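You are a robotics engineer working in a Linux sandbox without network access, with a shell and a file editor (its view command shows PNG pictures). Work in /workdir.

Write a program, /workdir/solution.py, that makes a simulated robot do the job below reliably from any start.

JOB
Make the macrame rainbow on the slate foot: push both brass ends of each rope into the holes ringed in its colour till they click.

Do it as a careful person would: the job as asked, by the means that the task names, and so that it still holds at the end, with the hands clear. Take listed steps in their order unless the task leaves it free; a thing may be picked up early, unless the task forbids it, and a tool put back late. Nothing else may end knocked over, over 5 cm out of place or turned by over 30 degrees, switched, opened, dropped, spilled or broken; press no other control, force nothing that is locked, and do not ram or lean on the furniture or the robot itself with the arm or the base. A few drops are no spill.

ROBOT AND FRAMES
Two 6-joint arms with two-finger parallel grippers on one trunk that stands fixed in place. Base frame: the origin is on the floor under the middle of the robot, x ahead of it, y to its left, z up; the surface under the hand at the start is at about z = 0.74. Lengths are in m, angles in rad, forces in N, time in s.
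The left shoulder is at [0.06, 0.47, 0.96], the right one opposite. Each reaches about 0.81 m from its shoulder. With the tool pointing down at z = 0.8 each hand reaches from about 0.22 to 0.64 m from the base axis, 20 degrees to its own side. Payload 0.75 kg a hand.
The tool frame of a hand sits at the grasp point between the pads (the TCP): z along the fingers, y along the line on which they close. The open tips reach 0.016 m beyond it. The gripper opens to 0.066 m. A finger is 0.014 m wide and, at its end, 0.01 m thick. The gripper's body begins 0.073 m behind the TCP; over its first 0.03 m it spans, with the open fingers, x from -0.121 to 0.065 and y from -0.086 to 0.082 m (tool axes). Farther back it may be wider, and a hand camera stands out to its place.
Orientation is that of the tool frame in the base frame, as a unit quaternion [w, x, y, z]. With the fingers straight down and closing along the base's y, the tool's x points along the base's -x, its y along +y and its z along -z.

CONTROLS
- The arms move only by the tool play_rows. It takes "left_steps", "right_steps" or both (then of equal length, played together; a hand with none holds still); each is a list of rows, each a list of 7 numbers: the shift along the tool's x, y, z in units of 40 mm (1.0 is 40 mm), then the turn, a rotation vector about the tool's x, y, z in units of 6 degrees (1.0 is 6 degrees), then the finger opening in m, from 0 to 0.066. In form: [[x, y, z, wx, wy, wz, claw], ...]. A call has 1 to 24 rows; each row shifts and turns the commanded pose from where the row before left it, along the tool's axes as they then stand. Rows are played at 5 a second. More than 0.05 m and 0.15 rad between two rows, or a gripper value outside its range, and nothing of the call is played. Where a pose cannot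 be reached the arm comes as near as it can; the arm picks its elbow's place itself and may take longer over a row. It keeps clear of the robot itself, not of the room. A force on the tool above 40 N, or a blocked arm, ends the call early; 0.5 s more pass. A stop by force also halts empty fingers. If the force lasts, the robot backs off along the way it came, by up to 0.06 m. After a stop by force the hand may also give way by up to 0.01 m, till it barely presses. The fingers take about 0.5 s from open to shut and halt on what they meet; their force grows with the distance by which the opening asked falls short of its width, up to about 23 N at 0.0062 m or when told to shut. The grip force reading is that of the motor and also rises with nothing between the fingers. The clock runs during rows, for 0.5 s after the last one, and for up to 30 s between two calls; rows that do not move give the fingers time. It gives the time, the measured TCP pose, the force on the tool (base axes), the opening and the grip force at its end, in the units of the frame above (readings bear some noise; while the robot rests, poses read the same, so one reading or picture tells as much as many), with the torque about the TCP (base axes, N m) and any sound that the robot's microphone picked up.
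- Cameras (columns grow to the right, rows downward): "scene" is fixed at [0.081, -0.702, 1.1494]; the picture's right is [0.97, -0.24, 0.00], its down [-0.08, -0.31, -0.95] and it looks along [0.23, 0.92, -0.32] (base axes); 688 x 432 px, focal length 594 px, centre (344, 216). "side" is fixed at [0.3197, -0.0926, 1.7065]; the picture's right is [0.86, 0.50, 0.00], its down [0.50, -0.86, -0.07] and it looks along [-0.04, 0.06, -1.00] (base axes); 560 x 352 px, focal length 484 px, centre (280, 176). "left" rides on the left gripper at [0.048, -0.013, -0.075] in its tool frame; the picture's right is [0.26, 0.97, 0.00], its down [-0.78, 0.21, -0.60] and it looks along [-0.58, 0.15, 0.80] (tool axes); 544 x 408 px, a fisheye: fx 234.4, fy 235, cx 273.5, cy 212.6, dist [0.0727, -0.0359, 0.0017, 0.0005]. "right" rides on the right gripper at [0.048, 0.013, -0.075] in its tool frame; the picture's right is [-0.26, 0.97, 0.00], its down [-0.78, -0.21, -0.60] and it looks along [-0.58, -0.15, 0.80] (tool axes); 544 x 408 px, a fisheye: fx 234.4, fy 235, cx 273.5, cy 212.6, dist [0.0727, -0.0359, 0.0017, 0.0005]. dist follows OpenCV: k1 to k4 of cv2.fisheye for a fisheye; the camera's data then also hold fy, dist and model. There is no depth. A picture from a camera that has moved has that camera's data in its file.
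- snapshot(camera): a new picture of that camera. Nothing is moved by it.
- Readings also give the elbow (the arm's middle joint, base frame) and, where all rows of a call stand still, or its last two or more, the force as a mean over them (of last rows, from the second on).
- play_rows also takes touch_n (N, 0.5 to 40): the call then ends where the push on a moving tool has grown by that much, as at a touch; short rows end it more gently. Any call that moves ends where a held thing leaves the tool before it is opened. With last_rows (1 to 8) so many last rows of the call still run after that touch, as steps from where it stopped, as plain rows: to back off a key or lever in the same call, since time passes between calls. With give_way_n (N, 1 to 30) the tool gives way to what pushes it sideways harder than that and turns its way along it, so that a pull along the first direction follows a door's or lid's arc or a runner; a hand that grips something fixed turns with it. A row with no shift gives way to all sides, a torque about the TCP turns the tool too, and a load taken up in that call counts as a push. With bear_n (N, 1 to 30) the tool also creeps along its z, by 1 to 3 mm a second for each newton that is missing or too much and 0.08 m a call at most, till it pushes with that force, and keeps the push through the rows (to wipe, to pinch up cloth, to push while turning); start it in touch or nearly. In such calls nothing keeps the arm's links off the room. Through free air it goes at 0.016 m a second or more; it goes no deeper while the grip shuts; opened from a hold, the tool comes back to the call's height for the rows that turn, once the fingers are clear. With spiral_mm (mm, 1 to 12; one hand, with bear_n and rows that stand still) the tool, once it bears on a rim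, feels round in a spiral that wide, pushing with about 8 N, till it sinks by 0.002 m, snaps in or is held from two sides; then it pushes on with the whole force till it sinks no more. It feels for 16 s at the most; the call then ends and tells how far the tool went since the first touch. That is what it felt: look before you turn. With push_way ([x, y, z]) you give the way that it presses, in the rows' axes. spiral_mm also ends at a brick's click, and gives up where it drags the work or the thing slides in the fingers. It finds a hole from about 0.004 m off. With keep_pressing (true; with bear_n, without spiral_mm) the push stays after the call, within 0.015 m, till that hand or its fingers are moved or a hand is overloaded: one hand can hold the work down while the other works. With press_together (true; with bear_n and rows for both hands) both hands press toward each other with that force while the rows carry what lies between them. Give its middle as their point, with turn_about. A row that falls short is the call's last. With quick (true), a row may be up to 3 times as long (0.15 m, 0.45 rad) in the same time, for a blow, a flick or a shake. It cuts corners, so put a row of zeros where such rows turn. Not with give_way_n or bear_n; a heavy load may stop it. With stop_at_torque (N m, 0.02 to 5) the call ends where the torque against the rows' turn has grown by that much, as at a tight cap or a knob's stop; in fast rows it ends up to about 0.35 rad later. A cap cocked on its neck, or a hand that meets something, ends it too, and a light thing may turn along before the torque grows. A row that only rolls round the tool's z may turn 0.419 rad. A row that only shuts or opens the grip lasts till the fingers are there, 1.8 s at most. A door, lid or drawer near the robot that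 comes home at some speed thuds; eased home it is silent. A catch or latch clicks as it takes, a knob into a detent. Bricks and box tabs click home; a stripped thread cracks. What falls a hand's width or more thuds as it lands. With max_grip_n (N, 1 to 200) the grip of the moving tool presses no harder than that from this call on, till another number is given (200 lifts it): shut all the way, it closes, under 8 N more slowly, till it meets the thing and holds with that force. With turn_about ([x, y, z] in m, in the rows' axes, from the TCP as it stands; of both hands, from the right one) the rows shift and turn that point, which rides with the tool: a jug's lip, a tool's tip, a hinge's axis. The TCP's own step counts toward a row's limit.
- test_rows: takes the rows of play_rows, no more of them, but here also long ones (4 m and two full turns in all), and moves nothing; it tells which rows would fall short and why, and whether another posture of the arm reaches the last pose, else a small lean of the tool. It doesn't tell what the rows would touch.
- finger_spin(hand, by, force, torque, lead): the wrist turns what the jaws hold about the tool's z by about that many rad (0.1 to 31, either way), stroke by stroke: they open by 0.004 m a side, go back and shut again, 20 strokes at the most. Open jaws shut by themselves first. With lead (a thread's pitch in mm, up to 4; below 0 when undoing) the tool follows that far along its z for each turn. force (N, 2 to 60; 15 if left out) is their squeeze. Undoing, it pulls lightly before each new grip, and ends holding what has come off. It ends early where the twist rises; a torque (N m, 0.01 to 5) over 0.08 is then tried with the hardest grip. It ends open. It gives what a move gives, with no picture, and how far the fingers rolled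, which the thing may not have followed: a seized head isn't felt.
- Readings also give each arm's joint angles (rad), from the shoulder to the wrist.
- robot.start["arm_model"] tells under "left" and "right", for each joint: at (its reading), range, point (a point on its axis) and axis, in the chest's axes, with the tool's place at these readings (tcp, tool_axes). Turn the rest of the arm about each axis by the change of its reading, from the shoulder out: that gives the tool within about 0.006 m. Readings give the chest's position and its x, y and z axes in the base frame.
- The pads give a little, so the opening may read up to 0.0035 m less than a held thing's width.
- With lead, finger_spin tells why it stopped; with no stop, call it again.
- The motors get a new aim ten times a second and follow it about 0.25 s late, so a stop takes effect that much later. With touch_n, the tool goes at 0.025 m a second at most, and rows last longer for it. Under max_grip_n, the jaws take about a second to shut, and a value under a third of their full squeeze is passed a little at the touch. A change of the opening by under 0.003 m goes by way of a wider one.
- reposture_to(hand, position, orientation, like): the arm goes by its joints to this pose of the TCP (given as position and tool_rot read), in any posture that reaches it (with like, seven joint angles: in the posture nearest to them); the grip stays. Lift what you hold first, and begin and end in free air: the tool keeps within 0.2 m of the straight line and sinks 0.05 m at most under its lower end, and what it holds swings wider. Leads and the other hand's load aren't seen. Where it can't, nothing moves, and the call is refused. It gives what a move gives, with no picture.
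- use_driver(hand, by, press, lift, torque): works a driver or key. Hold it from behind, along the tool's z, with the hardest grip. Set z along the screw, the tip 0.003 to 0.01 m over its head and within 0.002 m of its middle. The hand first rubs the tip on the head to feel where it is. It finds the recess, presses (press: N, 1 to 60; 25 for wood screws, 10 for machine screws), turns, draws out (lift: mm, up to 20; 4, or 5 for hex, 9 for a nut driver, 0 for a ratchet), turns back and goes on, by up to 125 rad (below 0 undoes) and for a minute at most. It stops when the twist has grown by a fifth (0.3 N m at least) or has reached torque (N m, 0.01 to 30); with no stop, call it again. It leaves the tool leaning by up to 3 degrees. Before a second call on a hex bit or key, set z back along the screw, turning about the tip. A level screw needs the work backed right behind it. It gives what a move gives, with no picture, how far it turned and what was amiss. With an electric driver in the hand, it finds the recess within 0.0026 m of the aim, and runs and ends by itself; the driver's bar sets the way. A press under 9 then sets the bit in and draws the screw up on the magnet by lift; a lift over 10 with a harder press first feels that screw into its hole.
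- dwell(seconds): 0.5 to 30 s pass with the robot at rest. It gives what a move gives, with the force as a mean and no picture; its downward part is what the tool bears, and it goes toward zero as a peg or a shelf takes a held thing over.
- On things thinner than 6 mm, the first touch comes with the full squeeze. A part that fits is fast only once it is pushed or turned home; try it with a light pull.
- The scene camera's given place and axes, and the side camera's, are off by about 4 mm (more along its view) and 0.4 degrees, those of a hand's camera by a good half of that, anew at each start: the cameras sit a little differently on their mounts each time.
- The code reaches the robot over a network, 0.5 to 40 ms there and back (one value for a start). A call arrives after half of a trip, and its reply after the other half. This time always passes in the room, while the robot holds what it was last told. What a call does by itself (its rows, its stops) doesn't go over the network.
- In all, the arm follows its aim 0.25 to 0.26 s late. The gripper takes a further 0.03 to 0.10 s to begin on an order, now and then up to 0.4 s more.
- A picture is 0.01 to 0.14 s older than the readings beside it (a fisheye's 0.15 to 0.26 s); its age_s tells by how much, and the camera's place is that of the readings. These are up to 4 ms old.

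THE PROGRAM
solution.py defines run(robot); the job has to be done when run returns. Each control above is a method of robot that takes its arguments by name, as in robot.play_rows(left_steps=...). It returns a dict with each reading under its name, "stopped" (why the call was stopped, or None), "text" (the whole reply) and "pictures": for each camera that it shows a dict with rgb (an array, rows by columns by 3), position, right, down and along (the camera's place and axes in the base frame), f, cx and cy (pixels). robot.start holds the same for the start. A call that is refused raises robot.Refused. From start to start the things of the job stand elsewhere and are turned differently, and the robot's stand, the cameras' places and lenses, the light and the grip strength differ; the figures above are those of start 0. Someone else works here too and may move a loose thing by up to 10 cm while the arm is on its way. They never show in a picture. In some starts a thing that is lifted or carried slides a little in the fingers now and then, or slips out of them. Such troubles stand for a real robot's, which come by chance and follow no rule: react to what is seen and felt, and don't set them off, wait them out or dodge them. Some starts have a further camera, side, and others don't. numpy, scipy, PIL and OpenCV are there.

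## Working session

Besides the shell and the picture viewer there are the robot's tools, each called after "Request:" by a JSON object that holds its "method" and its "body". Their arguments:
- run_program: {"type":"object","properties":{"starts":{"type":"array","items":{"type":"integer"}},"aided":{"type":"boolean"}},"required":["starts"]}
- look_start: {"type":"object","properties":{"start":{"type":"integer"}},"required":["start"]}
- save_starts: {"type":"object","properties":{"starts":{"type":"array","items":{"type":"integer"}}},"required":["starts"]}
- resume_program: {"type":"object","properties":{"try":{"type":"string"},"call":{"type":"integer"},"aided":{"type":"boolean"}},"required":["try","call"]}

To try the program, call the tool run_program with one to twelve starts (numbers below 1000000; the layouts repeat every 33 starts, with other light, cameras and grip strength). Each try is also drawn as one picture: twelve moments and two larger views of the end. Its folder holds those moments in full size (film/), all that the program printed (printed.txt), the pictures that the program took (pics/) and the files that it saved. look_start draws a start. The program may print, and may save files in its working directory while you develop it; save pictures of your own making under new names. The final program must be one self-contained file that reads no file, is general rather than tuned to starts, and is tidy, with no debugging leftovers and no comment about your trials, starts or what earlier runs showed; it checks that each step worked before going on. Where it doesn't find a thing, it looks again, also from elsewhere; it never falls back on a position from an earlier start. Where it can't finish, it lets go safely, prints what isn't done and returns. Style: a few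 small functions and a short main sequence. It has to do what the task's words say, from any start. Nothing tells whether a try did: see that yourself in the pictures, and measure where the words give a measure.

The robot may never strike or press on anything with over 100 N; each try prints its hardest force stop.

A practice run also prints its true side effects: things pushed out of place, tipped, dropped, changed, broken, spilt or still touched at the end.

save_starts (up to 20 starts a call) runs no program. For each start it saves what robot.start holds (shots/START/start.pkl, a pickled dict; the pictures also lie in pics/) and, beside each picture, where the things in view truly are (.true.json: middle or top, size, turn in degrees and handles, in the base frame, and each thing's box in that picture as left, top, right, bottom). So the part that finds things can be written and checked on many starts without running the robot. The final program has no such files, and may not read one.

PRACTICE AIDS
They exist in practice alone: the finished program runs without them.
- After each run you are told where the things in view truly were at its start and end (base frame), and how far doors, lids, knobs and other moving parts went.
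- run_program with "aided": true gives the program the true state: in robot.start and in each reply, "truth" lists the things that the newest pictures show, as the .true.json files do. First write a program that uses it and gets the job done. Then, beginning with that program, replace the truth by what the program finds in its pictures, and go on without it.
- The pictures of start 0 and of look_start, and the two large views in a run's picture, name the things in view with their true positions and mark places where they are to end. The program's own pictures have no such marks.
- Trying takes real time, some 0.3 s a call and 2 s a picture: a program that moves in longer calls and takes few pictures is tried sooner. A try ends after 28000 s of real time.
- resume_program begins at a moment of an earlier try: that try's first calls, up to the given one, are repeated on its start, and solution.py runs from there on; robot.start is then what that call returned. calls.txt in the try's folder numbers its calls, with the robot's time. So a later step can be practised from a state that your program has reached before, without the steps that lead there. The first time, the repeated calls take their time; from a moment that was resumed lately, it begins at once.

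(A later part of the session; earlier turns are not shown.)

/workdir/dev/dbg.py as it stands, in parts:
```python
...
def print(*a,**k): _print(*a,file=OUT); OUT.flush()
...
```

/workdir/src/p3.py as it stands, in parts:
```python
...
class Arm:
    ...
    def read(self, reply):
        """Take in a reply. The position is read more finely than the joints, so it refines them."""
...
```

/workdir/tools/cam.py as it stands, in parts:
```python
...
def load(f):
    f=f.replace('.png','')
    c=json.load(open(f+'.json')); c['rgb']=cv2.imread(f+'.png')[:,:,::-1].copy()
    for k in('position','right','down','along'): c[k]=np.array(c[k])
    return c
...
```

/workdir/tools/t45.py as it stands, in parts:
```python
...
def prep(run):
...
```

```bash
cd /workdir && cat src/p1.py src/p2.py
```

```text
"""Plug the three ropes of a macrame rainbow into its slate foot, outermost first.

The right hand does the work, guided by its own camera. Every sight of the foot also
calibrates the arm, whose readings alone are too coarse for a 6 mm pin.
"""
import collections
import contextlib
import copy
import functools

import cv2
import numpy as np
from scipy.sparse.csgraph import connected_components
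from scipy.spatial import cKDTree
from scipy.spatial.transform import Rotation

# The work. The foot's frame lies in the middle of its top, with y along the row of holes.
TABLE, FOOT_TOP = 0.74, 0.772
FOOT_HALF = np.array([0.0375, 0.13, 0.016])
HOLE_OFFSET = {"red": 0.092, "yellow": 0.064, "blue": 0.036}
ROPE_LENGTH = {"red": 0.37, "yellow": 0.3, "blue": 0.19}
RING_RADIUS = 0.012
# A plug is placed by the middle of its ferrule and the direction of its pin.
FERRULE_RADIUS, FERRULE_HALF, PIN_RADIUS, PIN_TIP = 0.0075, 0.013, 0.003, 0.027

# The right arm.
SHOULDER = np.array([0.06, -0.47, 0.96])
UPPER_ARM, FOREARM, HAND, ELBOW_BEND = 0.30594, 0.3, 0.1997, 0.1974
JOINT_LOW = np.array([-3.054, -1.815, 0.035, -3.054, -1.833, -3.054])
JOINT_HIGH = np.array([3.054, 1.222, 3.107, 3.054, 2.199, 3.054])
FINGER_TIP, WIDE_OPEN = 0.0165, 0.066
FINGER_COLOUR = np.array([47.3, 42.6, 38.8])
PLATFORM, PLATFORM_HALF = np.array([-0.1, 0, 0.807]), np.array([0.275, 0.8, 0.043])  # the arms stand on it
X, Y, Z = np.eye(3)


# ---------------------------------------------------------------- geometry

def unit(v):
    return v / (np.linalg.norm(v, axis=-1, keepdims=True) + 1e-12)


def pose(position=(0, 0, 0), axes=np.eye(3)):
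    result = np.eye(4)
    result[:3, :3], result[:3, 3] = axes, position
    return result


def turn(vector):
    return cv2.Rodrigues(np.asarray(vector, float))[0]


def twist(six):
    return pose(six[:3], turn(six[3:]))


def twist_between(first, second):
    step = np.linalg.solve(first, second)
    return np.r_[step[:3, 3], Rotation.from_matrix(step[:3, :3]).as_rotvec()]


def to_world(frame, points):
    return points @ frame[:3, :3].T + frame[:3, 3]


def to_local(frame, points):
    return (points - frame[:3, 3]) @ frame[:3, :3]


def leaning(heading, tilt):
    """Tool axes with the fingers tilted from straight down towards a heading, camera below."""
    return turn(Z * heading) @ turn(Y * (np.pi - tilt))


def grid(*ticks):
    return np.stack(np.meshgrid(*ticks, indexing="ij"), -1).reshape(-1, len(ticks))


def in_parts(function, rows, size):
    """Apply a function to so many rows at a time, which bounds the memory it needs."""
    return np.concatenate([function(part) for part in np.array_split(rows, len(rows) // size + 1)])


def slopes(function, at, step=1e-5):
    """The derivative of a function, with one last axis for its arguments."""
    base = function(at)
    return np.stack([(function(at + step * d) - base) / step for d in np.eye(len(at))], -1)


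def forward(q):
    plane = turn(Z * q[0])
    forearm = plane @ turn(Y * (q[1] + q[2]))
    tool = forearm @ turn(Z * q[3]) @ turn(Y * q[4]) @ turn(Z * q[5])
    upper = plane @ turn(Y * (q[1] + ELBOW_BEND))
    return pose(SHOULDER + upper[:, 2] * UPPER_ARM + forearm[:, 2] * FOREARM + tool[:, 2] * HAND, tool)


def within_limits(q, margin=0.08):
    return np.all((q > JOINT_LOW + margin) & (q < JOINT_HIGH - margin))


def inverse(tool, wrist=1):
    """Joint angles for a tool pose with the wrist bent one way (1) or the other (-1), or None."""
    reach = tool[:3, 3] - tool[:3, 2] * HAND - SHOULDER
    length = np.linalg.norm(reach)
    if not 0.15 < length < UPPER_ARM + FOREARM - 0.002:
        return None
    azimuth, pitch = np.arctan2(reach[1], reach[0]), np.arccos(reach[2] / length)
    upper = pitch - np.arccos((UPPER_ARM ** 2 + length ** 2 - FOREARM ** 2) / (2 * UPPER_ARM * length))
    fore = pitch + np.arccos((FOREARM ** 2 + length ** 2 - UPPER_ARM ** 2) / (2 * FOREARM * length))
    m = (turn(Z * azimuth) @ turn(Y * fore)).T @ tool[:3, :3]
    q = np.array([azimuth, upper - ELBOW_BEND, fore - upper + ELBOW_BEND,
                  np.arctan2(wrist * m[1, 2], wrist * m[0, 2]), wrist * np.arccos(np.clip(m[2, 2], -1, 1)),
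                  np.arctan2(wrist * m[2, 1], -wrist * m[2, 0])])
    return q if within_limits(q, 0) else None


def finger_points(opening, side):
    """Points on one wedge-shaped finger, in the tool frame."""
    back, across, out = grid(np.r_[0:0.03:0.005, 0.03:0.091:0.012], [0, 0.5, 1], [0, 1]).T
    top = np.interp(back, [0, 0.055, 0.066], [0.008, 0.018, 0.029])
    bottom = np.interp(back, [0, 0.07], [-0.002, -0.029])
    thickness = np.where(out, np.interp(back, [0, 0.017, 0.06], [0.002, 0.01, 0.028]), 0.1 * back)
    return np.c_[bottom + across * (top - bottom), side * (opening / 2 + thickness), FINGER_TIP - back]


# ---------------------------------------------------------------- pictures

def above(values, level, softness):
    return 0.5 + 0.5 * np.tanh((values - level) / (2 * softness))


def sample(image, pixels):
    """An image's values at pixel positions of any shape; zero outside."""
    flat = np.nan_to_num(pixels.reshape(-1, 2)).astype(np.float32)
    rows = np.resize(flat, (len(flat) // 1000 + 1, 1000, 2))
    return cv2.remap(image, rows, None, cv2.INTER_LINEAR).ravel()[:len(flat)].reshape(pixels.shape[:-1])


def channels(picture):
    return cv2.split(cv2.GaussianBlur(picture["rgb"].astype(np.float32), (0, 0), 0.6))


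class View:
    """A picture of the hand camera, with its pose and how much each pixel looks like each material."""

    def __init__(self, picture, tool, seat, opening):
        self.picture, self.pose = picture, tool @ seat
        r, g, b = channels(picture)
        clear = cv2.circle(np.zeros_like(r), (round(picture["cx"]), round(picture["cy"])), 258, 1, -1)
        for side in (-1, 1):
            finger = self.project(to_local(seat, finger_points(opening, side)))
            cv2.fillConvexPoly(clear, cv2.convexHull(finger.round().astype(np.int32)), 0)
        corners = PLATFORM + PLATFORM_HALF * ((1, 1, 1), (1, -1, 1), (-1, -1, 1), (-1, 1, 1))
        rim = np.vstack(np.linspace(corners, np.roll(corners, -1, 0), 60, axis=1))
        if self.pose[2, 3] > corners[0, 2] + 0.02:
            cv2.fillPoly(clear, [self.pixels(rim).round().astype(np.int32)], 0)
        warm, golden = np.log((r + 6) / (g + 6)), np.log((g + 6) / (b + 6))
        red = above(warm - np.maximum(golden - 0.3, 0), 0.45, 0.06)
        self.wood_level = float(np.median(np.r_[golden[(clear > 0) & (golden > 0.18) & (golden < 0.5)], 0.35]))
        self.goldness = cv2.morphologyEx(np.clip(golden, self.wood_level, 0.9) * (1 - red) + self.wood_level * red,
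                                         cv2.MORPH_CLOSE, np.ones((3, 3)))
        self.grey = above(-golden, -0.2, 0.05) * above(-abs(warm), -0.25, 0.04)
        looks = {"red": red, "yellow": above(self.goldness, self.wood_level + 0.2, 0.04),
                 "blue": above(-warm, 0.2, 0.05), "slate": above(-golden, -0.12, 0.05) * above(-g, -135, 10),
                 "white": self.grey * above(g, 135, 10), "wood": above(golden, 0.2, 0.04) * above(g, 55, 8)}
        self.like = {"anything": clear, **{material: clear * look for material, look in looks.items()}}

    def project(self, points):
        """Pixels of points given in the camera's frame."""
        lens, off_axis = self.picture, np.hypot(points[..., 0], points[..., 1]) + 1e-9
        angle = np.minimum(np.arctan2(off_axis, points[..., 2]), 1.5)
        scale = angle * np.polyval([*lens["dist"][::-1], 1], angle * angle) / off_axis
        return points[..., :2] * scale[..., None] * (lens["f"], lens["fy"]) + (lens["cx"] + 0.4, lens["cy"] + 0.4)

    def pixels(self, points):
        return self.project(to_local(self.pose, points))

    def shows(self, material, points):
        return sample(self.like[material], self.pixels(points))


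def colour_gains(picture, seat):
    """Factors for red, green and blue that give the open fingers, and so all things, their usual colour."""
    fingers = picture["rgb"][View(picture, np.eye(4), seat, WIDE_OPEN).like["anything"] == 0]
    return FINGER_COLOUR / fingers[(fingers[:, 1] > 15) & (fingers[:, 1] < 90)].mean(0)


@functools.lru_cache(maxsize=1)
def edge_images(view):
    """For each kind of edge: what lies inside, what lies outside, and what drops across it."""
    r, g, b = channels(view.picture)
    like, gold, dark = view.like, above(view.goldness, view.wood_level + 0.2, 0.04), above(-r, -95, 10)
    return {"red": (like["red"], view.grey, r - g), "blue": (like["blue"], view.grey, b - r),
            "yellow": (like["yellow"], view.grey, (r + g) / 2 - b), "slate": (like["slate"], like["wood"], -r),
            "brass": (gold, 1 - gold, -b), "finger": (dark, 1 - dark, -r)}


def find_edges(view, pixels, normals, materials, width):
    """How far out along each normal the edge of its material lies, and whether there is one."""
    steps = np.arange(-width - 2, width + 2.1, 0.5)
    lines = pixels[:, None] + normals[:, None] * steps[:, None]
    offsets, found = np.zeros(len(pixels)), np.zeros(len(pixels), bool)
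    for material in set(materials):
        mine = materials == material
        inside, outside, level = (sample(image, lines[mine]) for image in edge_images(view)[material])
        agrees = inside[:, :-8] * outside[:, 8:]
        drop = np.maximum(level[:, 3:-5] - level[:, 5:-3], 0)
        best = (agrees * drop * np.exp(-0.5 * (steps[4:-4] / width) ** 2))[:, 1:-1].argmax(1) + 1
        row = np.arange(len(best))
        before, peak, after = drop[row, best - 1], drop[row, best], drop[row, best + 1]
        between = np.clip(0.5 * (before - after) / np.minimum(before - 2 * peak + after, -1e-3), -1, 1)
        offsets[mine] = steps[4:-4][best] + 0.5 * between
        found[mine] = (agrees[row, best] > 0.35) & (peak > 4)
    return offsets, found


def fit_outline(view, outline, materials, prior, widest):
    """Fit a model to the picture's edges, searching ever more narrowly.

    outline(x) gives three rows of points in the camera's frame: on the model's outline, a
    little along it, and a little inside it. Returns x, its covariance and which points fit.
    """
    x, information = np.zeros(len(prior)), np.linalg.inv(prior)
    for width in [w for w in (30, 20, 12, 8, 5) if w <= widest] + [3, 2]:
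        pixels, along, inside = view.project(outline(x))
        normals = unit((along - pixels)[:, ::-1] * (1, -1))
        normals *= np.sign(((pixels - inside) * normals).sum(1))[:, None]
        offsets, found = find_edges(view, pixels, normals, materials, width)
        jacobian = slopes(lambda at: (view.project(outline(at)[0]) * normals).sum(1), x)
        start, spread = x, max(0.5, width / 4)
        for _ in range(5):
            miss = jacobian @ (x - start) - offsets
            weights = found / (spread ** 2 + miss ** 2) / 4
            covariance = np.linalg.inv(jacobian.T @ (jacobian * weights[:, None]) + information)
            x = x - covariance @ (jacobian.T @ (weights * miss) + information @ x)
    return x, covariance, found & (abs(miss) < 1)


# ---------------------------------------------------------------- the foot

def foot_outline(eye):
    """The rings and the foot's silhouette as seen from a place, both in the foot's frame."""
    rows, materials = [], []
    for colour, offset in HOLE_OFFSET.items():
        for side, angle in grid([-1, 1], np.arange(20) * np.pi / 10):
            out = np.array([np.cos(angle), np.sin(angle), 0])
            rows.append([side * offset * Y + RING_RADIUS * out + 0.0004 * Z, np.cross(out, Z), -out])
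            materials.append(colour)
    eye, bevelled = eye + FOOT_HALF[2] * Z, FOOT_HALF - (0.0002, 0, 0.001)
    for axis in range(3):
        for signs in grid([-1, 1], [-1, 1]):
            corner = np.insert(signs, axis, 0)
            if np.sum(eye * corner > FOOT_HALF) == 1:
                for t in np.arange(0.006 - FOOT_HALF[axis], FOOT_HALF[axis] - 0.004, 0.008):
                    direction = np.eye(3)[axis]
                    rows.append([corner * bevelled + t * direction - FOOT_HALF[2] * Z, direction, -corner])
                    materials.append("slate")
    points, along, inward = np.swapaxes(rows, 0, 1)
    return np.array([points, points + 1e-4 * along, points + 1e-3 * inward]), np.array(materials)


def fingertip_outline():
    """The outline of the wide-open fingertips as the hand camera sees it, in the tool frame."""
    corners = np.array([(11, 9.9, 0.2), (8.2, 0.4, 17), (-1.9, 0.2, 16.2), (-8.4, 2, -0.9)]) / 1000 + Y * WIDE_OPEN / 2
    rows = []
    for path in (corners, corners * (1, -1, 1)):
        for start, end in zip(path, path[1:]):
            for t in np.linspace(0.2, 0.8, 7):
                point = start + t * (end - start)
                rows.append([point, point + 0.01 * (end - start), point + 0.05 * (path.mean(0) - point)])
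    return np.swapaxes(rows, 0, 1)


def search_foot(view):
    """Where the row of rings best matches the picture: (x, y, yaw) and the match, 0 to 1."""
    xs, ys = np.arange(0.25, 0.72, 0.003), np.arange(-0.5, 0.3, 0.003)
    plane = grid(xs, ys, [FOOT_TOP]).reshape(len(xs), len(ys), 3)
    seen = {m: cv2.blur(view.shows(m, plane), (5, 5)) for m in (*HOLE_OFFSET, "slate")}
    marks = [(c, 0, s * d) for c, d in HOLE_OFFSET.items() for s in (-1, 1)]
    marks += [("slate", x, y) for x, y in grid([-0.025, 0.025], [-0.1, 0, 0.1])] + [("slate", 0, 0)]
    best = (None, 0)
    for yaw in np.radians(np.arange(-90, 90, 3)):
        rings, slate = 0, 0
        for material, x, y in marks:
            shift = (turn(Z * yaw) @ (x, y, 0))[:2] / 0.003
            moved = np.roll(seen[material], -shift.round().astype(int), (0, 1))
            rings, slate = (rings, slate + moved / 7) if material == "slate" else (rings + moved / 6, slate)
        match = rings * slate
        i, j = np.unravel_index(match.argmax(), match.shape)
        if match[i, j] > best[1]:
            best = (np.array([xs[i], ys[j], yaw]), match[i, j])
    return best


class Calibration:
    """A Kalman filter over the joint offsets, the camera's seat, the hand's passing error and the foot."""
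    JOINTS, SEAT, PASSING, FOOT = slice(0, 6), slice(6, 12), slice(12, 18), slice(18, 21)
    PASSING_SPREAD = np.repeat([0.0012, 0.006], 3)

    def __init__(self, mount):
        self.mount, self.x, self.q = mount, np.zeros(21), np.zeros(6)
        self.cov = np.diag(np.r_[[0.03] * 6, [0.0023] * 3, [0.003] * 3, self.PASSING_SPREAD, [1] * 3] ** 2)

    def hand(self, q, x=None):
        x = self.x if x is None else x
        return forward(q + x[self.JOINTS]) @ twist(x[self.PASSING])

    def seat(self, x=None):
        return self.mount @ twist((self.x if x is None else x)[self.SEAT])

    def foot(self, x=None):
        place = (self.x if x is None else x)[self.FOOT]
        return pose((*place[:2], FOOT_TOP), turn(Z * place[2]))

    def joints_for(self, tool, wrist):
        q = inverse(tool @ np.linalg.inv(twist(self.x[self.PASSING])), wrist)
        return None if q is None else q - self.x[self.JOINTS]

    def bring(self, q, point, place):
        """These joints with shoulder and elbow moved so that a point of the hand comes to a place, or None."""
        def miss(at):
            return to_world(self.hand(at), point) - place

        q = np.clip(q, JOINT_LOW + 0.1, JOINT_HIGH - 0.1)
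        for _ in range(5):
            q = q - np.r_[np.linalg.solve(slopes(miss, q)[:, :3], miss(q)), 0, 0, 0]
        return q if np.linalg.norm(miss(q)) < 0.002 and within_limits(q) and q[2] > ELBOW_BEND + 0.2 else None

    def seat_known(self):
        return np.trace(self.cov[6:9, 6:9]) < 0.0012 ** 2

    def foot_known(self):
        return self.cov[18, 18] < 0.5

    def moved_to(self, q):
        """The passing error is forgotten as the arm moves."""
        keep = np.ones(21)
        keep[self.PASSING] = np.exp(-0.05 - np.linalg.norm(q - self.q))
        self.x, self.cov, self.q = self.x * keep, self.cov * np.outer(keep, keep), q
        self.cov[self.PASSING, self.PASSING] += np.diag((1 - keep[self.PASSING] ** 2) * self.PASSING_SPREAD ** 2)

    def doubt_foot(self, distance):
        self.cov[self.FOOT, self.FOOT] += np.diag(np.array([distance, distance, 6 * distance]) ** 2)

    def place_foot(self, place):
        self.x[self.FOOT] = place
        self.cov[self.FOOT, :] = self.cov[:, self.FOOT] = 0
        self.doubt_foot(0.03)

    def learn(self, view, camera, points, materials, slack):
        """Update from the outline of a thing, camera(x) being the camera's pose in that thing's frame."""
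        expected = camera(self.x)
        jacobian = slopes(lambda x: twist_between(expected, camera(x)), self.x)
        prior = jacobian @ self.cov @ jacobian.T
        widest = 8 + 300 * np.sqrt(np.trace(prior[:3, :3])) / np.linalg.norm(expected[:3, 3])
        shift, posterior, fits = fit_outline(
            view, lambda x: to_local(expected @ twist(x), points), materials, prior, widest)
        if fits.sum() >= 25 and np.sum(fits & (materials != "slate")) >= 10:
            gain = self.cov @ jacobian.T @ np.linalg.inv(prior)
            for _ in range(2):
                self.x = self.x + gain @ twist_between(camera(self.x), expected @ twist(shift))
            self.cov = self.cov - (1 - slack) * gain @ (prior - posterior) @ gain.T
        view.pose = self.hand(self.q) @ self.seat()
        return fits

    def sight_fingers(self, view):
        points = fingertip_outline()
        self.learn(view, self.seat, points, np.full(points.shape[1], "finger"), 0.02)

    def sight_foot(self, view):
        """Returns how many of the 120 points on the six rings fit the picture."""
        def camera(x):
            return np.linalg.solve(self.foot(x), self.hand(self.q, x) @ self.seat(x))

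        return self.learn(view, camera, *foot_outline(camera(self.x)[:3, 3]), 0)[:120].sum()

    def track_foot(self, view):
        """Sight the foot, and search the whole picture for it if few of its rings are where they were."""
        fitting = self.sight_foot(view) if self.foot_known() else 0
        place, match = search_foot(view) if fitting < 45 else (None, 0)
        if match > 0.15:
            afresh = copy.deepcopy(self)
            afresh.place_foot(place)
            if afresh.sight_foot(view) > max(fitting + 20, 45):
                self.x, self.cov = afresh.x, afresh.cov
        view.pose = self.hand(self.q) @ self.seat()


# ---------------------------------------------------------------- the plugs

class Plug:
    def __init__(self, centre, axis, colour=None, score=0):
        self.centre, self.axis, self.colour, self.score = centre, unit(axis), colour, score

    def seen_from(self, frame):
        return Plug(to_local(frame, self.centre), self.axis @ frame[:3, :3], self.colour, self.score)

    def tip(self):
        return self.centre + PIN_TIP * self.axis

    def frame(self, sideways):
        x = unit(np.cross(sideways, self.axis))
        return pose(self.centre, np.column_stack([x, np.cross(self.axis, x), self.axis]))

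    def distance(self, points, behind=FERRULE_HALF):
        """How far points lie from the plug's centre line."""
        along = np.clip((points - self.centre) @ self.axis, -behind, PIN_TIP)
        return np.linalg.norm(points - self.centre - along[:, None] * self.axis, axis=1)


# Test points on a plug's silhouette, in mm: place along the axis, place sideways, bulge of an end
# face seen obliquely, and the outward normal (along, sideways). Ferrule, shoulders, pin, tip.
SILHOUETTE = np.array([(t, s * 7.5, 0, 0, s) for t in (-10, 0, 10) for s in (-1, 1)]
                      + [(13, s * 5.8, 4.8, 1, 0) for s in (-1, 1)]
                      + [(23, s * 3, 0, 0, s) for s in (-1, 1)] + [(24, 0, 0, 1, 0)])


def match_plugs(view, colour, centres, axes, margin):
    """For guessed plugs: how well they fit, with a rope of this colour behind, and how much this view counts."""
    ray = unit(centres - view.pose[:3, 3])
    cosine = np.sum(axes * ray, 1)[:, None]
    sine, along = np.sqrt(1 - cosine ** 2), unit(axes - cosine * ray)
    origin = view.pixels(centres)
    steps = np.stack([view.pixels(centres + 0.01 * way) - view.pixels(centres - 0.01 * way)
                      for way in (along, np.cross(ray, along))], 1) / 20

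    def at(image, t, w):
        return sample(image, origin[:, None] + np.stack(np.broadcast_arrays(t, w), -1) @ steps)

    t, w, bulge, normal_t, normal_w = SILHOUETTE.T
    t = t * sine + bulge * abs(cosine) + 3 * (w == 0)
    inner, outer = (at(view.goldness, t + m * normal_t, w + m * normal_w) for m in (-margin - 0.5, margin))
    edges = np.clip((inner - outer) / (0.5 * (inner - view.wood_level) + 0.1), 0.03, 1)
    pin = np.prod(edges[:, 8:], 1) ** (1 / 3)
    body = at(view.like["yellow"], np.array([-9, -9, 0, 0, 9, 9]) * sine, np.tile([-4, 4], 3)).mean(1)
    fit = np.sqrt(pin * body) * (0.5 * edges[:, :6].mean(1) + 0.25 * edges[:, 6:8].mean(1) + 0.25 * pin)
    behind = -13 * sine - 7.5 * abs(cosine) - np.array([1, 1, 4, 4]) - margin
    rope = at(view.like[colour], behind, np.tile([-2.5, 2.5], 2)).mean(1)
    nearness = 0.2 / np.linalg.norm(centres - view.pose[:3, 3], axis=1)
    return fit, rope, (nearness * sine[:, 0] * at(view.like["anything"], t, w).mean(1) ** 2) ** 2


def score_plugs(views, colour, centres, axes, margin):
    """The views' joint vote on guessed plugs, with a slight preference for those that lie on the table."""
    fits, ropes, counts = np.swapaxes([match_plugs(view, colour, centres, axes, margin) for view in views], 0, 1)
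    fit, rope = (np.sum(values * counts, 0) / (counts.sum(0) + 0.1) for values in (fits, ropes))
    lowest = centres[:, 2] - np.maximum(FERRULE_RADIUS * np.hypot(*axes.T[:2]) + FERRULE_HALF * abs(axes[:, 2]),
                                        -PIN_TIP * axes[:, 2])
    lying = np.exp(-((lowest - TABLE) / 0.003) ** 2 - (axes[:, 2] / 0.1) ** 2)
    return (fit * np.minimum(0.5 + 0.5 * rope, 2 * rope) * (1 + 0.06 * lying)
            - 30 * np.maximum(TABLE - 0.001 - lowest, 0))


def score_plug(views, plug):
    return score_plugs(views, plug.colour, plug.centre[None], plug.axis[None], 1.5)[0]


def refine_plug(views, plug, spread=0.003):
    """Improve a guess by drawing ever tighter clouds of guesses round the best ones."""
    random = np.random.default_rng(0)
    cloud = np.r_[plug.centre, plug.axis] + random.normal(size=(400, 6)) * np.repeat([spread, 0.15], 3)
    for margin in (2.5, 2.5, 2, 2, 1.5, 1.5, 1.5, 1.5):
        cloud[:, 3:] = unit(cloud[:, 3:])
        best = cloud[np.argsort(-score_plugs(views, plug.colour, cloud[:, :3], cloud[:, 3:], margin))[:40]]
        cloud = random.multivariate_normal(best.mean(0), 1.5 * np.cov(best.T), 400)
    plug = Plug(best[:, :3].mean(0), best[:, 3:].mean(0), plug.colour)
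    plug.score = score_plug(views, plug)
    return plug


def sidestep(view, plug, sideways):
    """How far to one side of its expected place a close view shows a plug."""
    steps = grid(np.linspace(-0.004, 0.004, 17), np.linspace(-0.003, 0.003, 7))
    centres = plug.centre + steps @ [sideways, plug.axis]
    scores = score_plugs([view], plug.colour, centres, np.tile(plug.axis, (len(steps), 1)), 1)
    return sideways * steps[scores > scores.max() - 0.06, 0].mean() * (scores.max() > 0.45)


def golden_places(views):
    """The places over the table that most views show as brass or yellow rope."""
    blurred = [cv2.blur(view.like["yellow"], (5, 5)) for view in views]

    def golden_ones(cells):
        golden = seen = 0
        for view, image in zip(views, blurred):
            pixels = view.pixels(cells)
            golden, seen = golden + sample(image, pixels), seen + sample(view.like["anything"], pixels)
        return cells[(golden > 1.2) & (golden > 0.55 * seen)]

    heights = TABLE + np.arange(0.0075, 0.13, 0.006)
    return in_parts(golden_ones, grid(np.arange(0.12, 0.68, 0.004), np.arange(-0.55, 0.25, 0.004), heights), 30000)


def guess_plugs(views, colour):
    """Many rough guesses: golden places with a short golden stub on one side and the rope on the other."""
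    number = np.arange(200)
    rise, angle = (number + 0.5) / 140 - 1, number * np.pi * (3 - np.sqrt(5))
    ways = np.c_[np.sqrt(1 - rise ** 2) * np.cos(angle), np.sqrt(1 - rise ** 2) * np.sin(angle), rise]

    def hints(cells):
        hint = np.zeros((len(cells), len(ways)), np.float32)
        for view in views:
            body, pin, beyond = (view.shows("yellow", cells[:, None] + t * ways) for t in (-0.006, 0.019, 0.034))
            hint += body * pin * (1 - beyond) * view.shows(colour, cells[:, None] - 0.022 * ways)
        return hint

    places = golden_places(views)
    place, way = np.divmod(np.argsort(-in_parts(hints, places, 150), axis=None)[:30000], len(ways))
    return places[place], ways[way]


def find_plugs(views, colour, least=0.5):
    """The plugs of one rope whose bare pins these views show, the surest first."""
    centres, axes = guess_plugs(views, colour)
    scores = score_plugs(views, colour, centres, axes, 3)
    plugs = []
    while len(scores) and scores.max() > 0.6 * least and len(plugs) < 12:
        best = scores.argmax()
        plugs.append(refine_plug(views, Plug(centres[best], axes[best], colour)))
        scores[(np.linalg.norm(centres - centres[best], axis=1) < 0.014) & (axes @ axes[best] > 0.5)] = 0
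    found = []
    for plug in sorted(plugs, key=lambda p: -p.score):
        apart = [np.linalg.norm([plug.centre - p.centre, plug.tip() - p.tip()], axis=1) for p in found]
        if plug.score > least and all(centres > 0.014 and tips > 0.008 for centres, tips in apart):
            found.append(plug)
    return found


def plug_outline(plug):
    """The outline of a plug given in the camera's frame, seen from about its side."""
    side = unit(np.cross(plug.axis, plug.centre))
    near = np.cross(plug.axis, side)
    rows = []
    # Rims: place along the axis, radius, the end they face, and the angles at which they show.
    for t, radius, end, angles in ((PIN_TIP, 0.0018, 1, (-40, -15, 15, 40)),
                                   (FERRULE_HALF, 0.0068, 1, (-66, -56, -46, -38, 38, 46, 56, 66)),
                                   (-FERRULE_HALF, 0.0068, -1, (-75, -66, 66, 75))):
        middle = plug.centre + t * plug.axis
        bulge = end * np.sign(plug.axis @ middle) * near
        rows += [[middle + radius * (np.cos(a) * bulge + np.sin(a) * side), np.cos(a) * side - np.sin(a) * bulge,
                  -end * plug.axis] for a in np.radians(angles)]
    for radius, span in ((FERRULE_RADIUS, (-0.0115, 0.0115, 20)), (PIN_RADIUS, (0.016, 0.024, 5))):
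        rows += [[plug.centre + t * plug.axis + s * radius * side, plug.axis, -s * side]
                 for t, s in grid(np.linspace(*span), [-1, 1])]
    points, along, inward = np.swapaxes(rows, 0, 1)
    return np.array([points, points + 1e-4 * along, points + 1e-3 * inward])


def measure_held(view, seat, guess, slides=(0, -0.004, 0.004)):
    """The plug between the fingers, in the tool frame; its score is the share of its outline that fits."""
    def moved(x):
        return Plug(guess.centre * (1, 0, 1) + x[:3], turn((x[3], x[4], 0)) @ (guess.axis * (1, 0, 1)), guess.colour)

    materials = np.full(plug_outline(guess).shape[1], "brass")
    prior = np.diag(np.array([0.002, 0.00005, 0.002, 0.012, 0.12]) ** 2)
    options = []
    for slide, pitch in grid(slides, [0, -0.14, 0.14]):
        start = np.r_[slide * guess.axis, 0, pitch]
        x, _, fits = fit_outline(view, lambda x: plug_outline(moved(start + x).seen_from(seat)), materials, prior, 8)
        options.append((fits.mean(), start + x))
    best = max(share for share, _ in options)
    plug = moved(np.median([x for share, x in options if share > best - 0.03], 0))
    plug.score = best
    return plug
```

```bash
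cd /workdir && cat tools/t45.py; echo ------; cat tools/common.py; echo ------; cat dev/dbg.py; echo -----; cat tools/brief.sh tools/trouble.sh tools/card.py; ls runs
```

```text
exec(open('/workdir/tools/common.py').read())
from multiprocessing import Pool
import re
def prep(run):
    f=f'/tmp/card_{run}.pkl'
    if not os.path.exists(f):
        L=pickle.load(open(f'/workdir/runs/{run}/log.pkl','rb'))
        n=next(i for i,l in enumerate(L) if l['card'] is not None or 'survey_rope' in l['fn'] or 'find_ends' in l['fn'])
        T=[t for l in L[:12] for t in l['truth'] or [] if 'card' in t['name']]; F=[t for l in L[:12] for t in l['truth'] or [] if 'slate' in t['name']]
        pickle.dump((L[:n+7],n,T[0] if T else None,F[0] if F else None),open(f,'wb'))
    L,n,T,F=pickle.load(open(f,'rb'))
    for l in L:
        if l['cam']['rgb'].ndim<3: l['cam']['rgb']=cv2.imdecode(l['cam']['rgb'],1)
    return L,n,T,F
def one(run):
    try: L,n,T,F=prep(run)
    except Exception as e: return run,None
    if T is None: return run,None
    t=time.time(); c=find_card([mkview(l) for l in L[1:n]])
    off=L[n]['foot'][:2,3]-F['centre'][:2]
    if c is None: return run,(999,'none n=%d'%n)
    e=to_world(c,CARD_BULK)[:2]-off-T['centre'][:2]; dy=(np.degrees(np.arctan2(c[1,0],c[0,0]))-T['yaw'])%180-90
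    return run,(np.linalg.norm(e)*1000,'err %s yaw %.0f true %s %s n=%d %.1fs'%((e*1000).round(),dy,T['centre'][:2],T['yaw'],n,time.time()-t)+' %.2f'%BEST,BEST)
if __name__=='__main__':
    R=[r for r in Pool(2).map(one,sys.argv[1:],1) if r[1]]
    R.sort(key=lambda r:-r[1][0]); print(len(R),np.percentile([r[1][0] for r in R],[25,50,75,90]))
    print('lowest',sorted([(round(r[1][2],2),r[0]) for r in R if len(r[1])>2])[:6])
    for r in R[:12]: print(r[0],r[1][1])
------
import pickle,time,sys,glob,os
exec(''.join(open(f).read() for f in sorted(glob.glob('/workdir/src/p?.py'))))
sys.path.insert(0,'/workdir/tools'); from mont import mont
np.set_printoptions(precision=3,suppress=True,linewidth=200)
def load(run):
    L=pickle.load(open(f'/workdir/runs/{run}/log.pkl','rb'))
    for l in L:
        if l['cam']['rgb'].ndim<3: l['cam']['rgb']=cv2.imdecode(l['cam']['rgb'],1)
    return L
def mkview(l):
    return View(l['cam'],l['pose']@np.linalg.inv(l['seat']),l['seat'],max(l['op'],0))
def truths(Ls,foot):
    """true plugs (centres in my frame) from log entries"""
    T={}; ft=None
    for l in Ls:
        for t in l['truth'] or []:
            if 'brass' in t['name']: T[(t['name'],tuple(np.round(t['centre'],2)))]=t
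            if 'slate' in t['name']: ft=t
    Ft=pose(np.array(ft['centre'])+[0,0,0.016],turn(Z*np.radians((ft['yaw']+180)%180-90)))
    M=foot@np.linalg.inv(Ft)
    return [(t['name'].split()[0],to_world(M,np.array(t['centre'])),t['tilt']) for t in T.values()]
def draw(v,plugs,im=None):
    im=v.picture['rgb'][...,::-1].copy() if im is None else im
    for p in plugs:
        a,b=v.pixels(np.array([p.centre-0.013*p.axis,p.tip()])); c={'red':(0,0,255),'blue':(255,80,0),'yellow':(0,255,0)}.get(p.colour,(255,255,255))
        cv2.line(im,tuple((a*4).astype(int)),tuple((b*4).astype(int)),c,1,cv2.LINE_AA,2); cv2.circle(im,tuple((b*4).astype(int)),6,c,-1,cv2.LINE_AA,2)
    return im
------


# ======== debugging (never in the final program)
import pickle,time,traceback,sys
np.set_printoptions(precision=4,suppress=True,linewidth=200)
LOG=[]; G={'stop':None}; OUT=open('trace.txt','w')
_print=print
def print(*a,**k): _print(*a,file=OUT); OUT.flush()
class Done(BaseException): pass
class Spy:
    def __init__(s,robot): s.r=robot; s.start=robot.start; s.Refused=robot.Refused; s.t=0; s.n=0; s.truth=robot.start.get('truth')
    def __getattr__(s,k):
        f=getattr(s.r,k)
        def g(**kw):
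            try: r=f(**kw)
            except s.Refused as e: print('   [%d] REFUSED'%s.n,k,e); raise
            s.n+=1; s.t=r.get('time_s',s.t)
            if k=='snapshot': s.truth=r.get('truth')
            ex={a:b for a,b in r.items() if b and not a.startswith(('left','right_','chest','right j','text','head','time','truth','pict','stops so'))}
            if 'bear_n' in kw: print('   [%d] bear F %s z %.4f'%(s.n,r['right_ft_force'],r['right_position'][2]))
            if ex: print('   [%d %.1f %s]'%(s.n,s.t,k),str(ex)[:200])
            return r
        return g
def say(*a): r=G['robot']; print('[%d %.0fs v%d]'%(r.n,r.t,len(LOG)-1),*a)
_read=Arm.read
def read(s,r): s.force=np.array(r['right_ft_force']); return _read(s,r)
Arm.read=read
_sight=Calibration.sight_foot
def sight(s,v): v.rings=_sight(s,v); return v.rings
Calibration.sight_foot=sight
_look=Arm.look
def look(s):
    G['arm']=s; before=s.calibration.x[18:].copy()
    v=_look(s); c=s.calibration
    v.truth=s.robot.truth; v.index=len(LOG)
    cam=dict(v.picture); cam['rgb']=cv2.imencode('.png',cam['rgb'])[1]
    LOG.append(dict(cam=cam,pose=v.pose,seat=c.seat(),op=s.width,foot=c.foot(),card=s.room.card,truth=s.robot.truth,q=s.q,tool=s.tool,rings=getattr(v,'rings',0),call=s.robot.n,t=s.robot.t,x=c.x.copy(),seated={k:set(x) for k,x in s.room.seated.items()},fn=[f.name for f in traceback.extract_stack()[-5:-1]]))
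    if before[0] and np.linalg.norm(before[:2]-c.x[18:20])>0.012: say('FOOT MOVED',before,c.x[18:])
    for t in v.truth or []:
        if 'slate' in t['name']: G['foot']=t
    return v
Arm.look=look
def trace(name,after):
    f=globals()[name]
    def g(*a,**k):
        t=time.time(); r=f(*a,**k); m=after(r,*a)
        if m is not None: say(name,m,'(%.1fs)'%(time.time()-t))
        G['n']=G.get('n',0)+(name=='recover')
        if G['n']>=G.get('max',3) or G['stop'] and G['stop'](name): raise Done
        return r
    globals()[name]=g
def onfoot(p): return to_local(G['arm'].calibration.foot(),p)
def mm(p): return (np.asarray(p)*1000).round(1)
def _hold(r,arm,held,*a):
    LOG[-1].update(held=(r.centre,r.axis),guess=(held.centre,held.axis))
    tip=onfoot(to_world(arm.tool,r.tip()))
    return 'c %s ang %.1f yaw %.1f fit %.2f tip %s rings %s F %s w %.4f'%(mm(r.centre),np.degrees(np.arctan2(r.axis[0],r.axis[2])),np.degrees(r.axis[1]),r.score,mm(tip),LOG[-1]['rings'],arm.force.round(0),arm.width)
trace('check_hold',_hold)
def _ends(r,room,views,colour):
    LOG[-1]['survey']=[v.index for v in views]
    return colour+' '+' '.join('%.2f@%s%s'%(p.score,mm(p.centre).round(),p.axis.round(1)) for p in r)
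trace('loose_ends',_ends)
def _g(g): return 'cost %.2f at %s (foot %s) ax %s z %s op %.3f'%(g.cost,mm(g.plug.centre).round(),mm(onfoot(g.plug.centre)).round(),g.plug.axis.round(2),g.tool[:3,2].round(2),g.opening)+' y%.1f'%(1000*g.plug.seen_from(g.tool).centre[1])
trace('plan_grasp',lambda r,*a:'none' if r is None else _g(r)+' wrist %d'%r.wrist)
trace('plan_drag',lambda r,*a:'none' if r is None else _g(r[0])+' wrist %d shift %s n%d'%(r[0].wrist,mm(r[1][-1][:3,3]-r[0].tool[:3,3]),len(r[1])))
trace('plan_rehang',lambda r,*a:'none' if r is None else _g(r[0])+' wrist %d shift %s'%(r[0].wrist,mm(r[1][-1][:3,3]-r[0].tool[:3,3])))
trace('sidestep',lambda r,v,p,s:'%.1f score %.2f'%(1000*r@s,score_plug([v],p)))
trace('rope_in_the_way',lambda r,*a:r)
trace('comes_out',lambda r,arm,held:'%s depth %.1f'%(r,1000*pin_depth(arm,held)))
trace('press_again',lambda r,*a:'OK')
trace('bends_left',lambda r,*a:str(r))
trace('crosses_on_top',lambda r,*a:r or None)
trace('drag_clear',lambda r,*a:'done')
trace('pick_up',lambda r,arm,*a:'held %s ang %.0f fit %.2f w %.4f'%(mm(r.centre),np.degrees(np.arctan2(r.axis[0],r.axis[2])),r.score,arm.width))
trace('survey_foot',lambda r,arm:'foot %s card %s'%(arm.calibration.x[18:],None if arm.room.card is None else arm.room.card[:2,[3,0]].T.round(2).tolist()))
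trace('carry_first',lambda r,arm,held,side:'heading %.0f side %d'%(np.degrees(r-arm.calibration.x[-1]),side))
trace('carry_second',lambda r,arm,*a:'heading %.0f'%(np.degrees(r-arm.calibration.x[-1])))
trace('push_home',lambda r,*a:'OK')
trace('recover',lambda r,arm:'opening %.3f'%arm.width)
trace('inspect',lambda r,arm:arm.room.seated)
trace('press',lambda r,arm,held:'%s depth %.1f'%(arm.clicked,1000*pin_depth(arm,held)))
trace('resists_pull',lambda r,arm:None if r else 'NOT HELD')
trace('enter_hole',lambda r,arm,h,s,hd,p:'probe %.1f depth %.1f tip %s'%(p*1000,1000*pin_depth(arm,r),mm(onfoot(to_world(arm.tool,r.tip())))))
def mtrace(name):
    f=getattr(Arm,name)
    def g(s,tool,*a,**k):
        r=f(s,tool,*a,**k); d=twist_between(tool,s.tool)
        if traceback.extract_stack()[-2].name!='settle': say('    ',name,'miss',mm(s.tool[:3,3]-tool[:3,3]),np.degrees(d[3:]).round(1),'F',s.force.round(0))
        return r
    setattr(Arm,name,g)
mtrace('glide'); mtrace('settle')
trace('refine_plug',lambda r,views,p,*a:'moved %s score %.2f close %.2f'%(mm(r.centre-p.centre),r.score,score_plug(views[-1:],r)) if traceback.extract_stack()[-3].name=='pick_up' else None)
_run=run
def run(robot):
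    G['robot']=Spy(robot)
    try: _run(G['robot'])
    except Done: pass
    except Exception: traceback.print_exc(file=OUT)
    finally:
        pickle.dump(LOG,open('log.pkl','wb')); print('RSS',__import__('resource').getrusage(0).ru_maxrss//1024); print('SEATED',G['arm'].room.seated); _print('SEATED',G['arm'].room.seated); OUT.close()
-----
#!/bin/bash
# key events of runs
for r in "$@"; do echo "#### $r"; grep -v "^$\|glide\|settle\|check_hold\|push_home OK\|survey_foot\|snap\|bear F" /workdir/runs/$r/trace.txt | sed -e 's/ ([0-9.]*s)$//; s/\[ /[/g; s/\. / /g; s/\.\]/]/g' | tr -s ' ' | cut -c1-170; done
#!/bin/bash
# troubles of runs, each with the view number that follows
for r in "$@"; do echo "#### $r"; grep -A3 "rope: \|Error\|Not done" /workdir/runs/$r/trace.txt | grep "rope: \|Error\|Not done\|recover" | sed -e 's/ recover.*//; s/ rope:/:/' | tr '\n' ' ' | cut -c1-900; echo; done
import pickle,sys,numpy as np
for run in sys.argv[1:]:
    L=pickle.load(open(f'/workdir/runs/{run}/log.pkl','rb')); last={}
    for i,l in enumerate(L):
        for t in l['truth'] or []:
            if 'card' in t['name'] or 'cord' in t['name'] or 'towel' in t['name']:
                c=np.array(t['centre']); n=t['name']
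                if n in last and np.linalg.norm(c-last[n][1])>0.0016: print(run,n,'v',last[n][0],'->',i,last[n][1],c,l['fn'],'est',None if l['card'] is None else l['card'][:2,3].round(3))
                last[n]=(i,c)
003_start2
004_start2
005_start2
006_start2
007_start2
008_start2
009_start2
010_start2
011_start13
011_start2
011_start5
011_start7
012_start7
013_start2
014_start2
015_start1
016_start0
017_start1
017_start10
017_start15
017_start20
017_start3
017_start4
017_start8
017_start9
018_start2
019_start2
020_start2
021_start2
022_start2
023_start2
024_start0
024_start20
024_start5
024_start8
025_start0
025_start10
025_start5
026_start5
027_start0
027_start2
027_start20
027_start5
028_start0
028_start1
028_start13
028_start15
028_start16
028_start17
028_start21
028_start3
028_start4
028_start5
028_start6
028_start8
029_start0
029_start1
029_start10
029_start11
029_start15
029_start16
029_start18
029_start21
029_start3
029_start5
029_start7
029_start9
030_start0
030_start10
030_start12
030_start13
030_start14
030_start19
030_start2
030_start21
030_start4
030_start5
030_start7
030_start9
031_start0
031_start10
031_start12
031_start14
031_start21
031_start39
031_start4
031_start41
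031_start44
031_start48
031_start52
031_start53
032_start10
032_start15
032_start17
032_start20
032_start3
032_start33
032_start37
032_start39
032_start43
032_start5
032_start6
032_start8
033_start10
033_start15
033_start33
033_start34
033_start36
033_start38
033_start40
033_start43
033_start46
033_start49
033_start5
033_start51
034_start13
034_start16
034_start33
034_start34
034_start37
034_start38
034_start46
034_start49
034_start52
034_start67
034_start71
034_start76
035_start34
035_start68
035_start69
035_start72
035_start73
035_start74
035_start75
035_start77
035_start78
035_start80
035_start81
035_start83
```

```bash
cd /workdir && cat > tools/t46.py <<'EOF'
exec(open('/workdir/tools/t45.py').read().split("def one")[0])
ims=[]
for run in sys.argv[1:]:
    L,n,T,F=prep(run)
    print(run,n,T,F['centre'],F['yaw'])
    for l in L[1:n]:
        ims.append(l['cam']['rgb'][...,::-1])
W=3
while len(ims)%W: ims.append(np.zeros_like(ims[0]))
cv2.imwrite('/workdir/view/a.png',np.vstack([np.hstack(ims[i:i+W]) for i in range(0,len(ims),W)]))
EOF
python tools/t46.py 034_start52 030_start19 035_start68; python - <<'EOF'
import pickle,glob
seen={}
for f in sorted(glob.glob('/tmp/card_*.pkl')):
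    L,n,T,F=pickle.load(open(f,'rb'))
    s=int(f.split('start')[1][:-4])%33
    if T and s not in seen:
        seen[s]=1; print(s,T['centre'],T['yaw'],F['centre'],F['yaw'])
EOF
```

```text
034_start52 4 {'name': 'rainbow picture card', 'centre': [0.454, 0.145, 0.803], 'size': [0.2, 0.098, 0.126], 'yaw': -120.0, 'tilt': 0, 'foot_top_z': [0.74, 0.866]} [0.487, -0.148, 0.756] -96.0
030_start19 4 {'name': 'rainbow picture card', 'centre': [0.454, 0.145, 0.803], 'size': [0.2, 0.098, 0.126], 'yaw': -120.0, 'tilt': 0, 'foot_top_z': [0.74, 0.866]} [0.487, -0.148, 0.756] -96.0
035_start68 4 {'name': 'rainbow picture card', 'centre': [0.425, 0.189, 0.803], 'size': [0.2, 0.098, 0.126], 'yaw': -95.0, 'tilt': 0, 'foot_top_z': [0.74, 0.866]} [0.512, -0.08, 0.756] -96.0
0 [0.504, 0.179, 0.803] -79.0 [0.508, -0.08, 0.756] -107.0
10 [0.518, 0.2, 0.803] -86.0 [0.462, -0.052, 0.756] -90.0
12 [0.445, 0.134, 0.803] -100.0 [0.467, -0.13, 0.756] -98.0
13 [0.464, 0.206, 0.803] -94.0 [0.46, -0.058, 0.756] -84.0
14 [0.406, 0.171, 0.803] -102.0 [0.49, -0.135, 0.756] -88.0
19 [0.454, 0.145, 0.803] -120.0 [0.487, -0.148, 0.756] -96.0
2 [0.425, 0.189, 0.803] -95.0 [0.512, -0.08, 0.756] -96.0
21 [0.447, 0.208, 0.803] -97.0 [0.473, -0.062, 0.756] -76.0
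4 [0.513, 0.193, 0.803] -81.0 [0.488, -0.061, 0.756] -88.0
5 [0.466, 0.168, 0.803] -96.0 [0.488, -0.136, 0.756] -96.0
7 [0.456, 0.158, 0.803] -92.0 [0.515, -0.139, 0.756] -100.0
9 [0.529, 0.144, 0.803] -85.0 [0.525, -0.122, 0.756] -91.0
8 [0.488, 0.177, 0.803] -107.0 [0.461, -0.093, 0.756] -99.0
11 [0.514, 0.127, 0.803] -81.0 [0.506, -0.17, 0.756] -110.0
15 [0.506, 0.149, 0.803] -87.0 [0.493, -0.115, 0.756] -78.0
20 [0.49, 0.101, 0.803] -72.0 [0.558, -0.161, 0.756] -89.0
17 [0.475, 0.193, 0.803] -60.0 [0.475, -0.072, 0.756] -92.0
3 [0.431, 0.202, 0.803] -104.0 [0.504, -0.08, 0.756] -95.0
6 [0.46, 0.148, 0.803] -108.0 [0.49, -0.129, 0.756] -68.0
1 [0.468, 0.118, 0.803] -110.0 [0.448, -0.142, 0.756] -95.0
16 [0.475, 0.197, 0.803] -84.0 [0.5, -0.063, 0.756] -76.0
18 [0.489, 0.143, 0.803] -84.0 [0.518, -0.153, 0.756] -78.0
```

View /workdir/view/a.png

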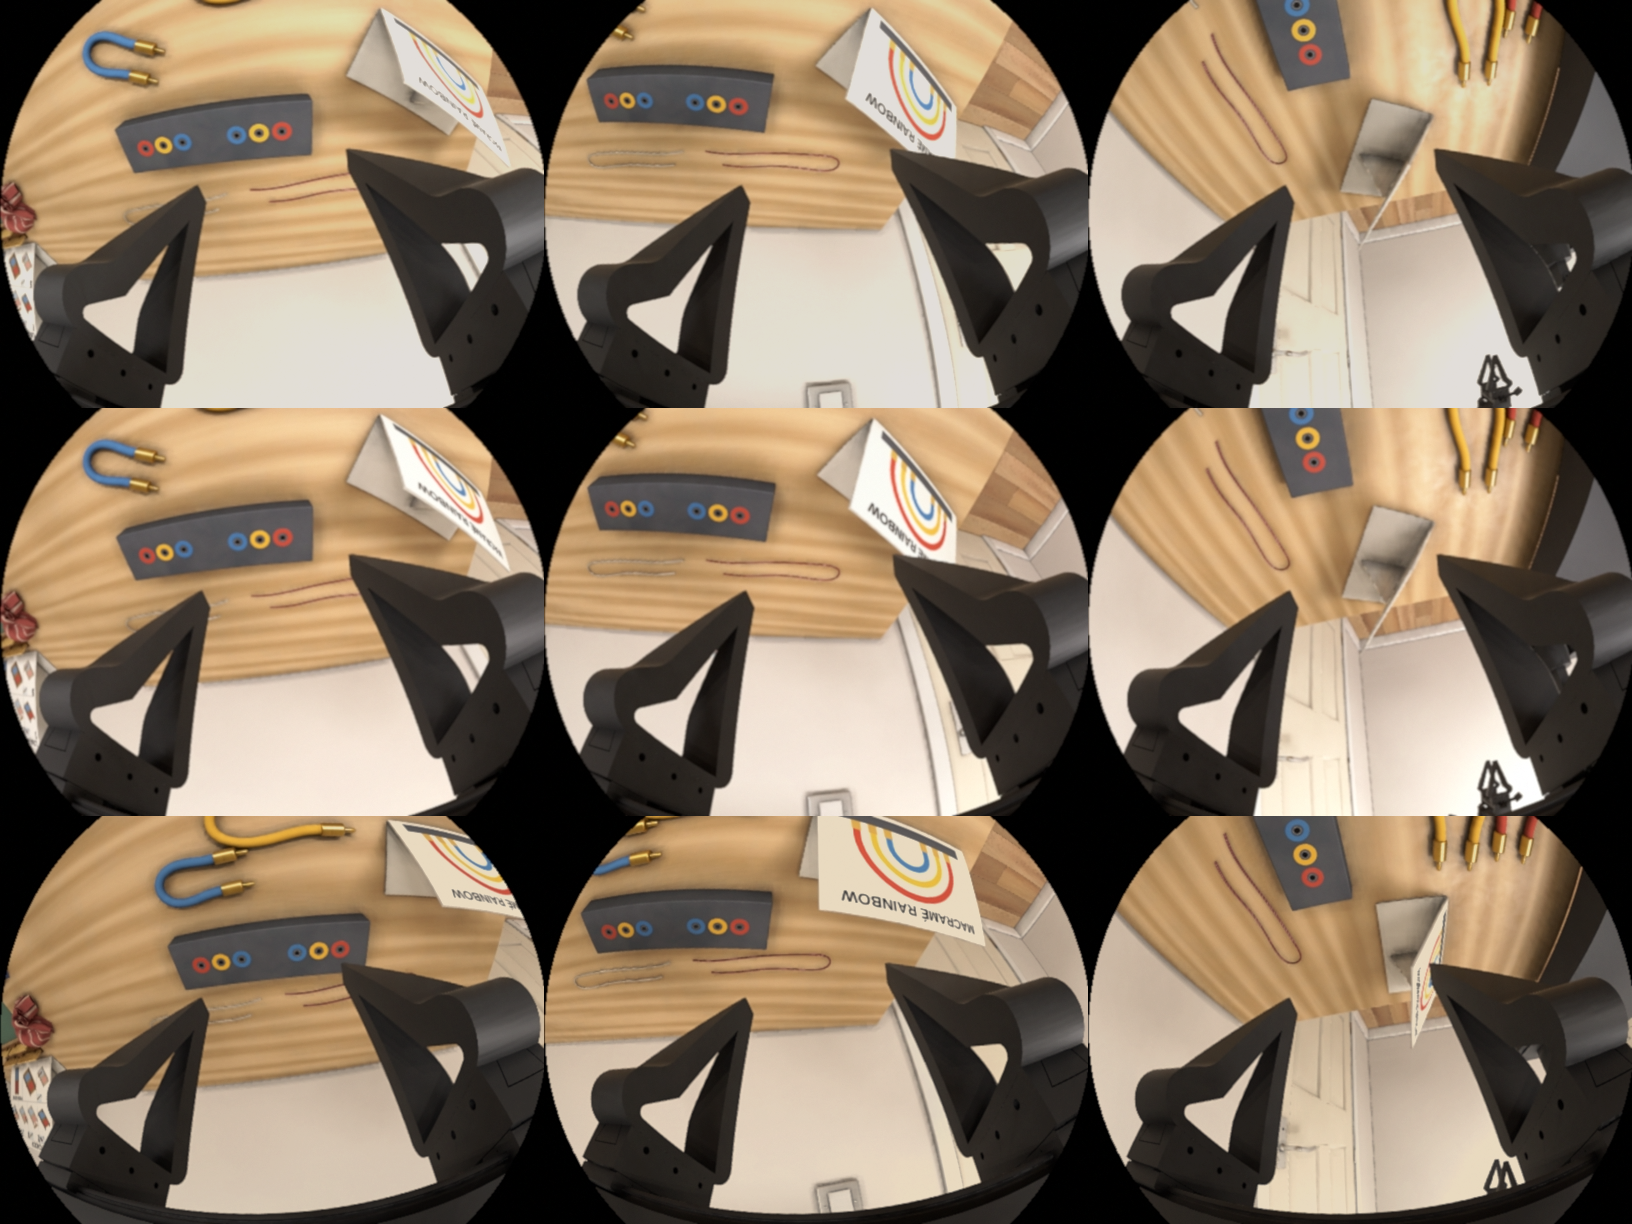

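```bash
cd /workdir && cat tools/fake.py tools/ed.py
```

```text
exec(open('/workdir/tools/common.py').read())
import json
def things(s):
    T={}
    for f in glob.glob(f'/workdir/shots/{s}/pics/*.true.json'):
        for t in json.load(open(f))['things']: T[(t['name'],tuple(t['centre']))]=t
    return list(T.values())
class R: pass
def fake_arm(s):
    r=R(); r.start=pickle.load(open(f'/workdir/shots/{s}/start.pkl','rb')); arm=Arm(r); T=things(s)
    f=[t for t in T if 'slate' in t['name']][0]; c=[t for t in T if 'card' in t['name']][0]
    arm.calibration.x[18:]=[*f['centre'][:2],np.radians((f['yaw']+180)%180-90)]
    arm.room.card=pose((*c['centre'][:2],TABLE),turn(Z*np.radians((c['yaw']+180)%180-90)))
    return arm
def edit(f,*pairs):
    s=open('/workdir/'+f).read()
    for a,b in pairs:
        assert s.count(a)==1,(f,a,s.count(a))
        s=s.replace(a,b)
    open('/workdir/'+f,'w').write(s)
def between(f,a,b,new):
    s=open('/workdir/'+f).read(); i=s.index(a); j=s.index(b,i+1) if b else len(s)
    open('/workdir/'+f,'w').write(s[:i]+new+s[j:])
```

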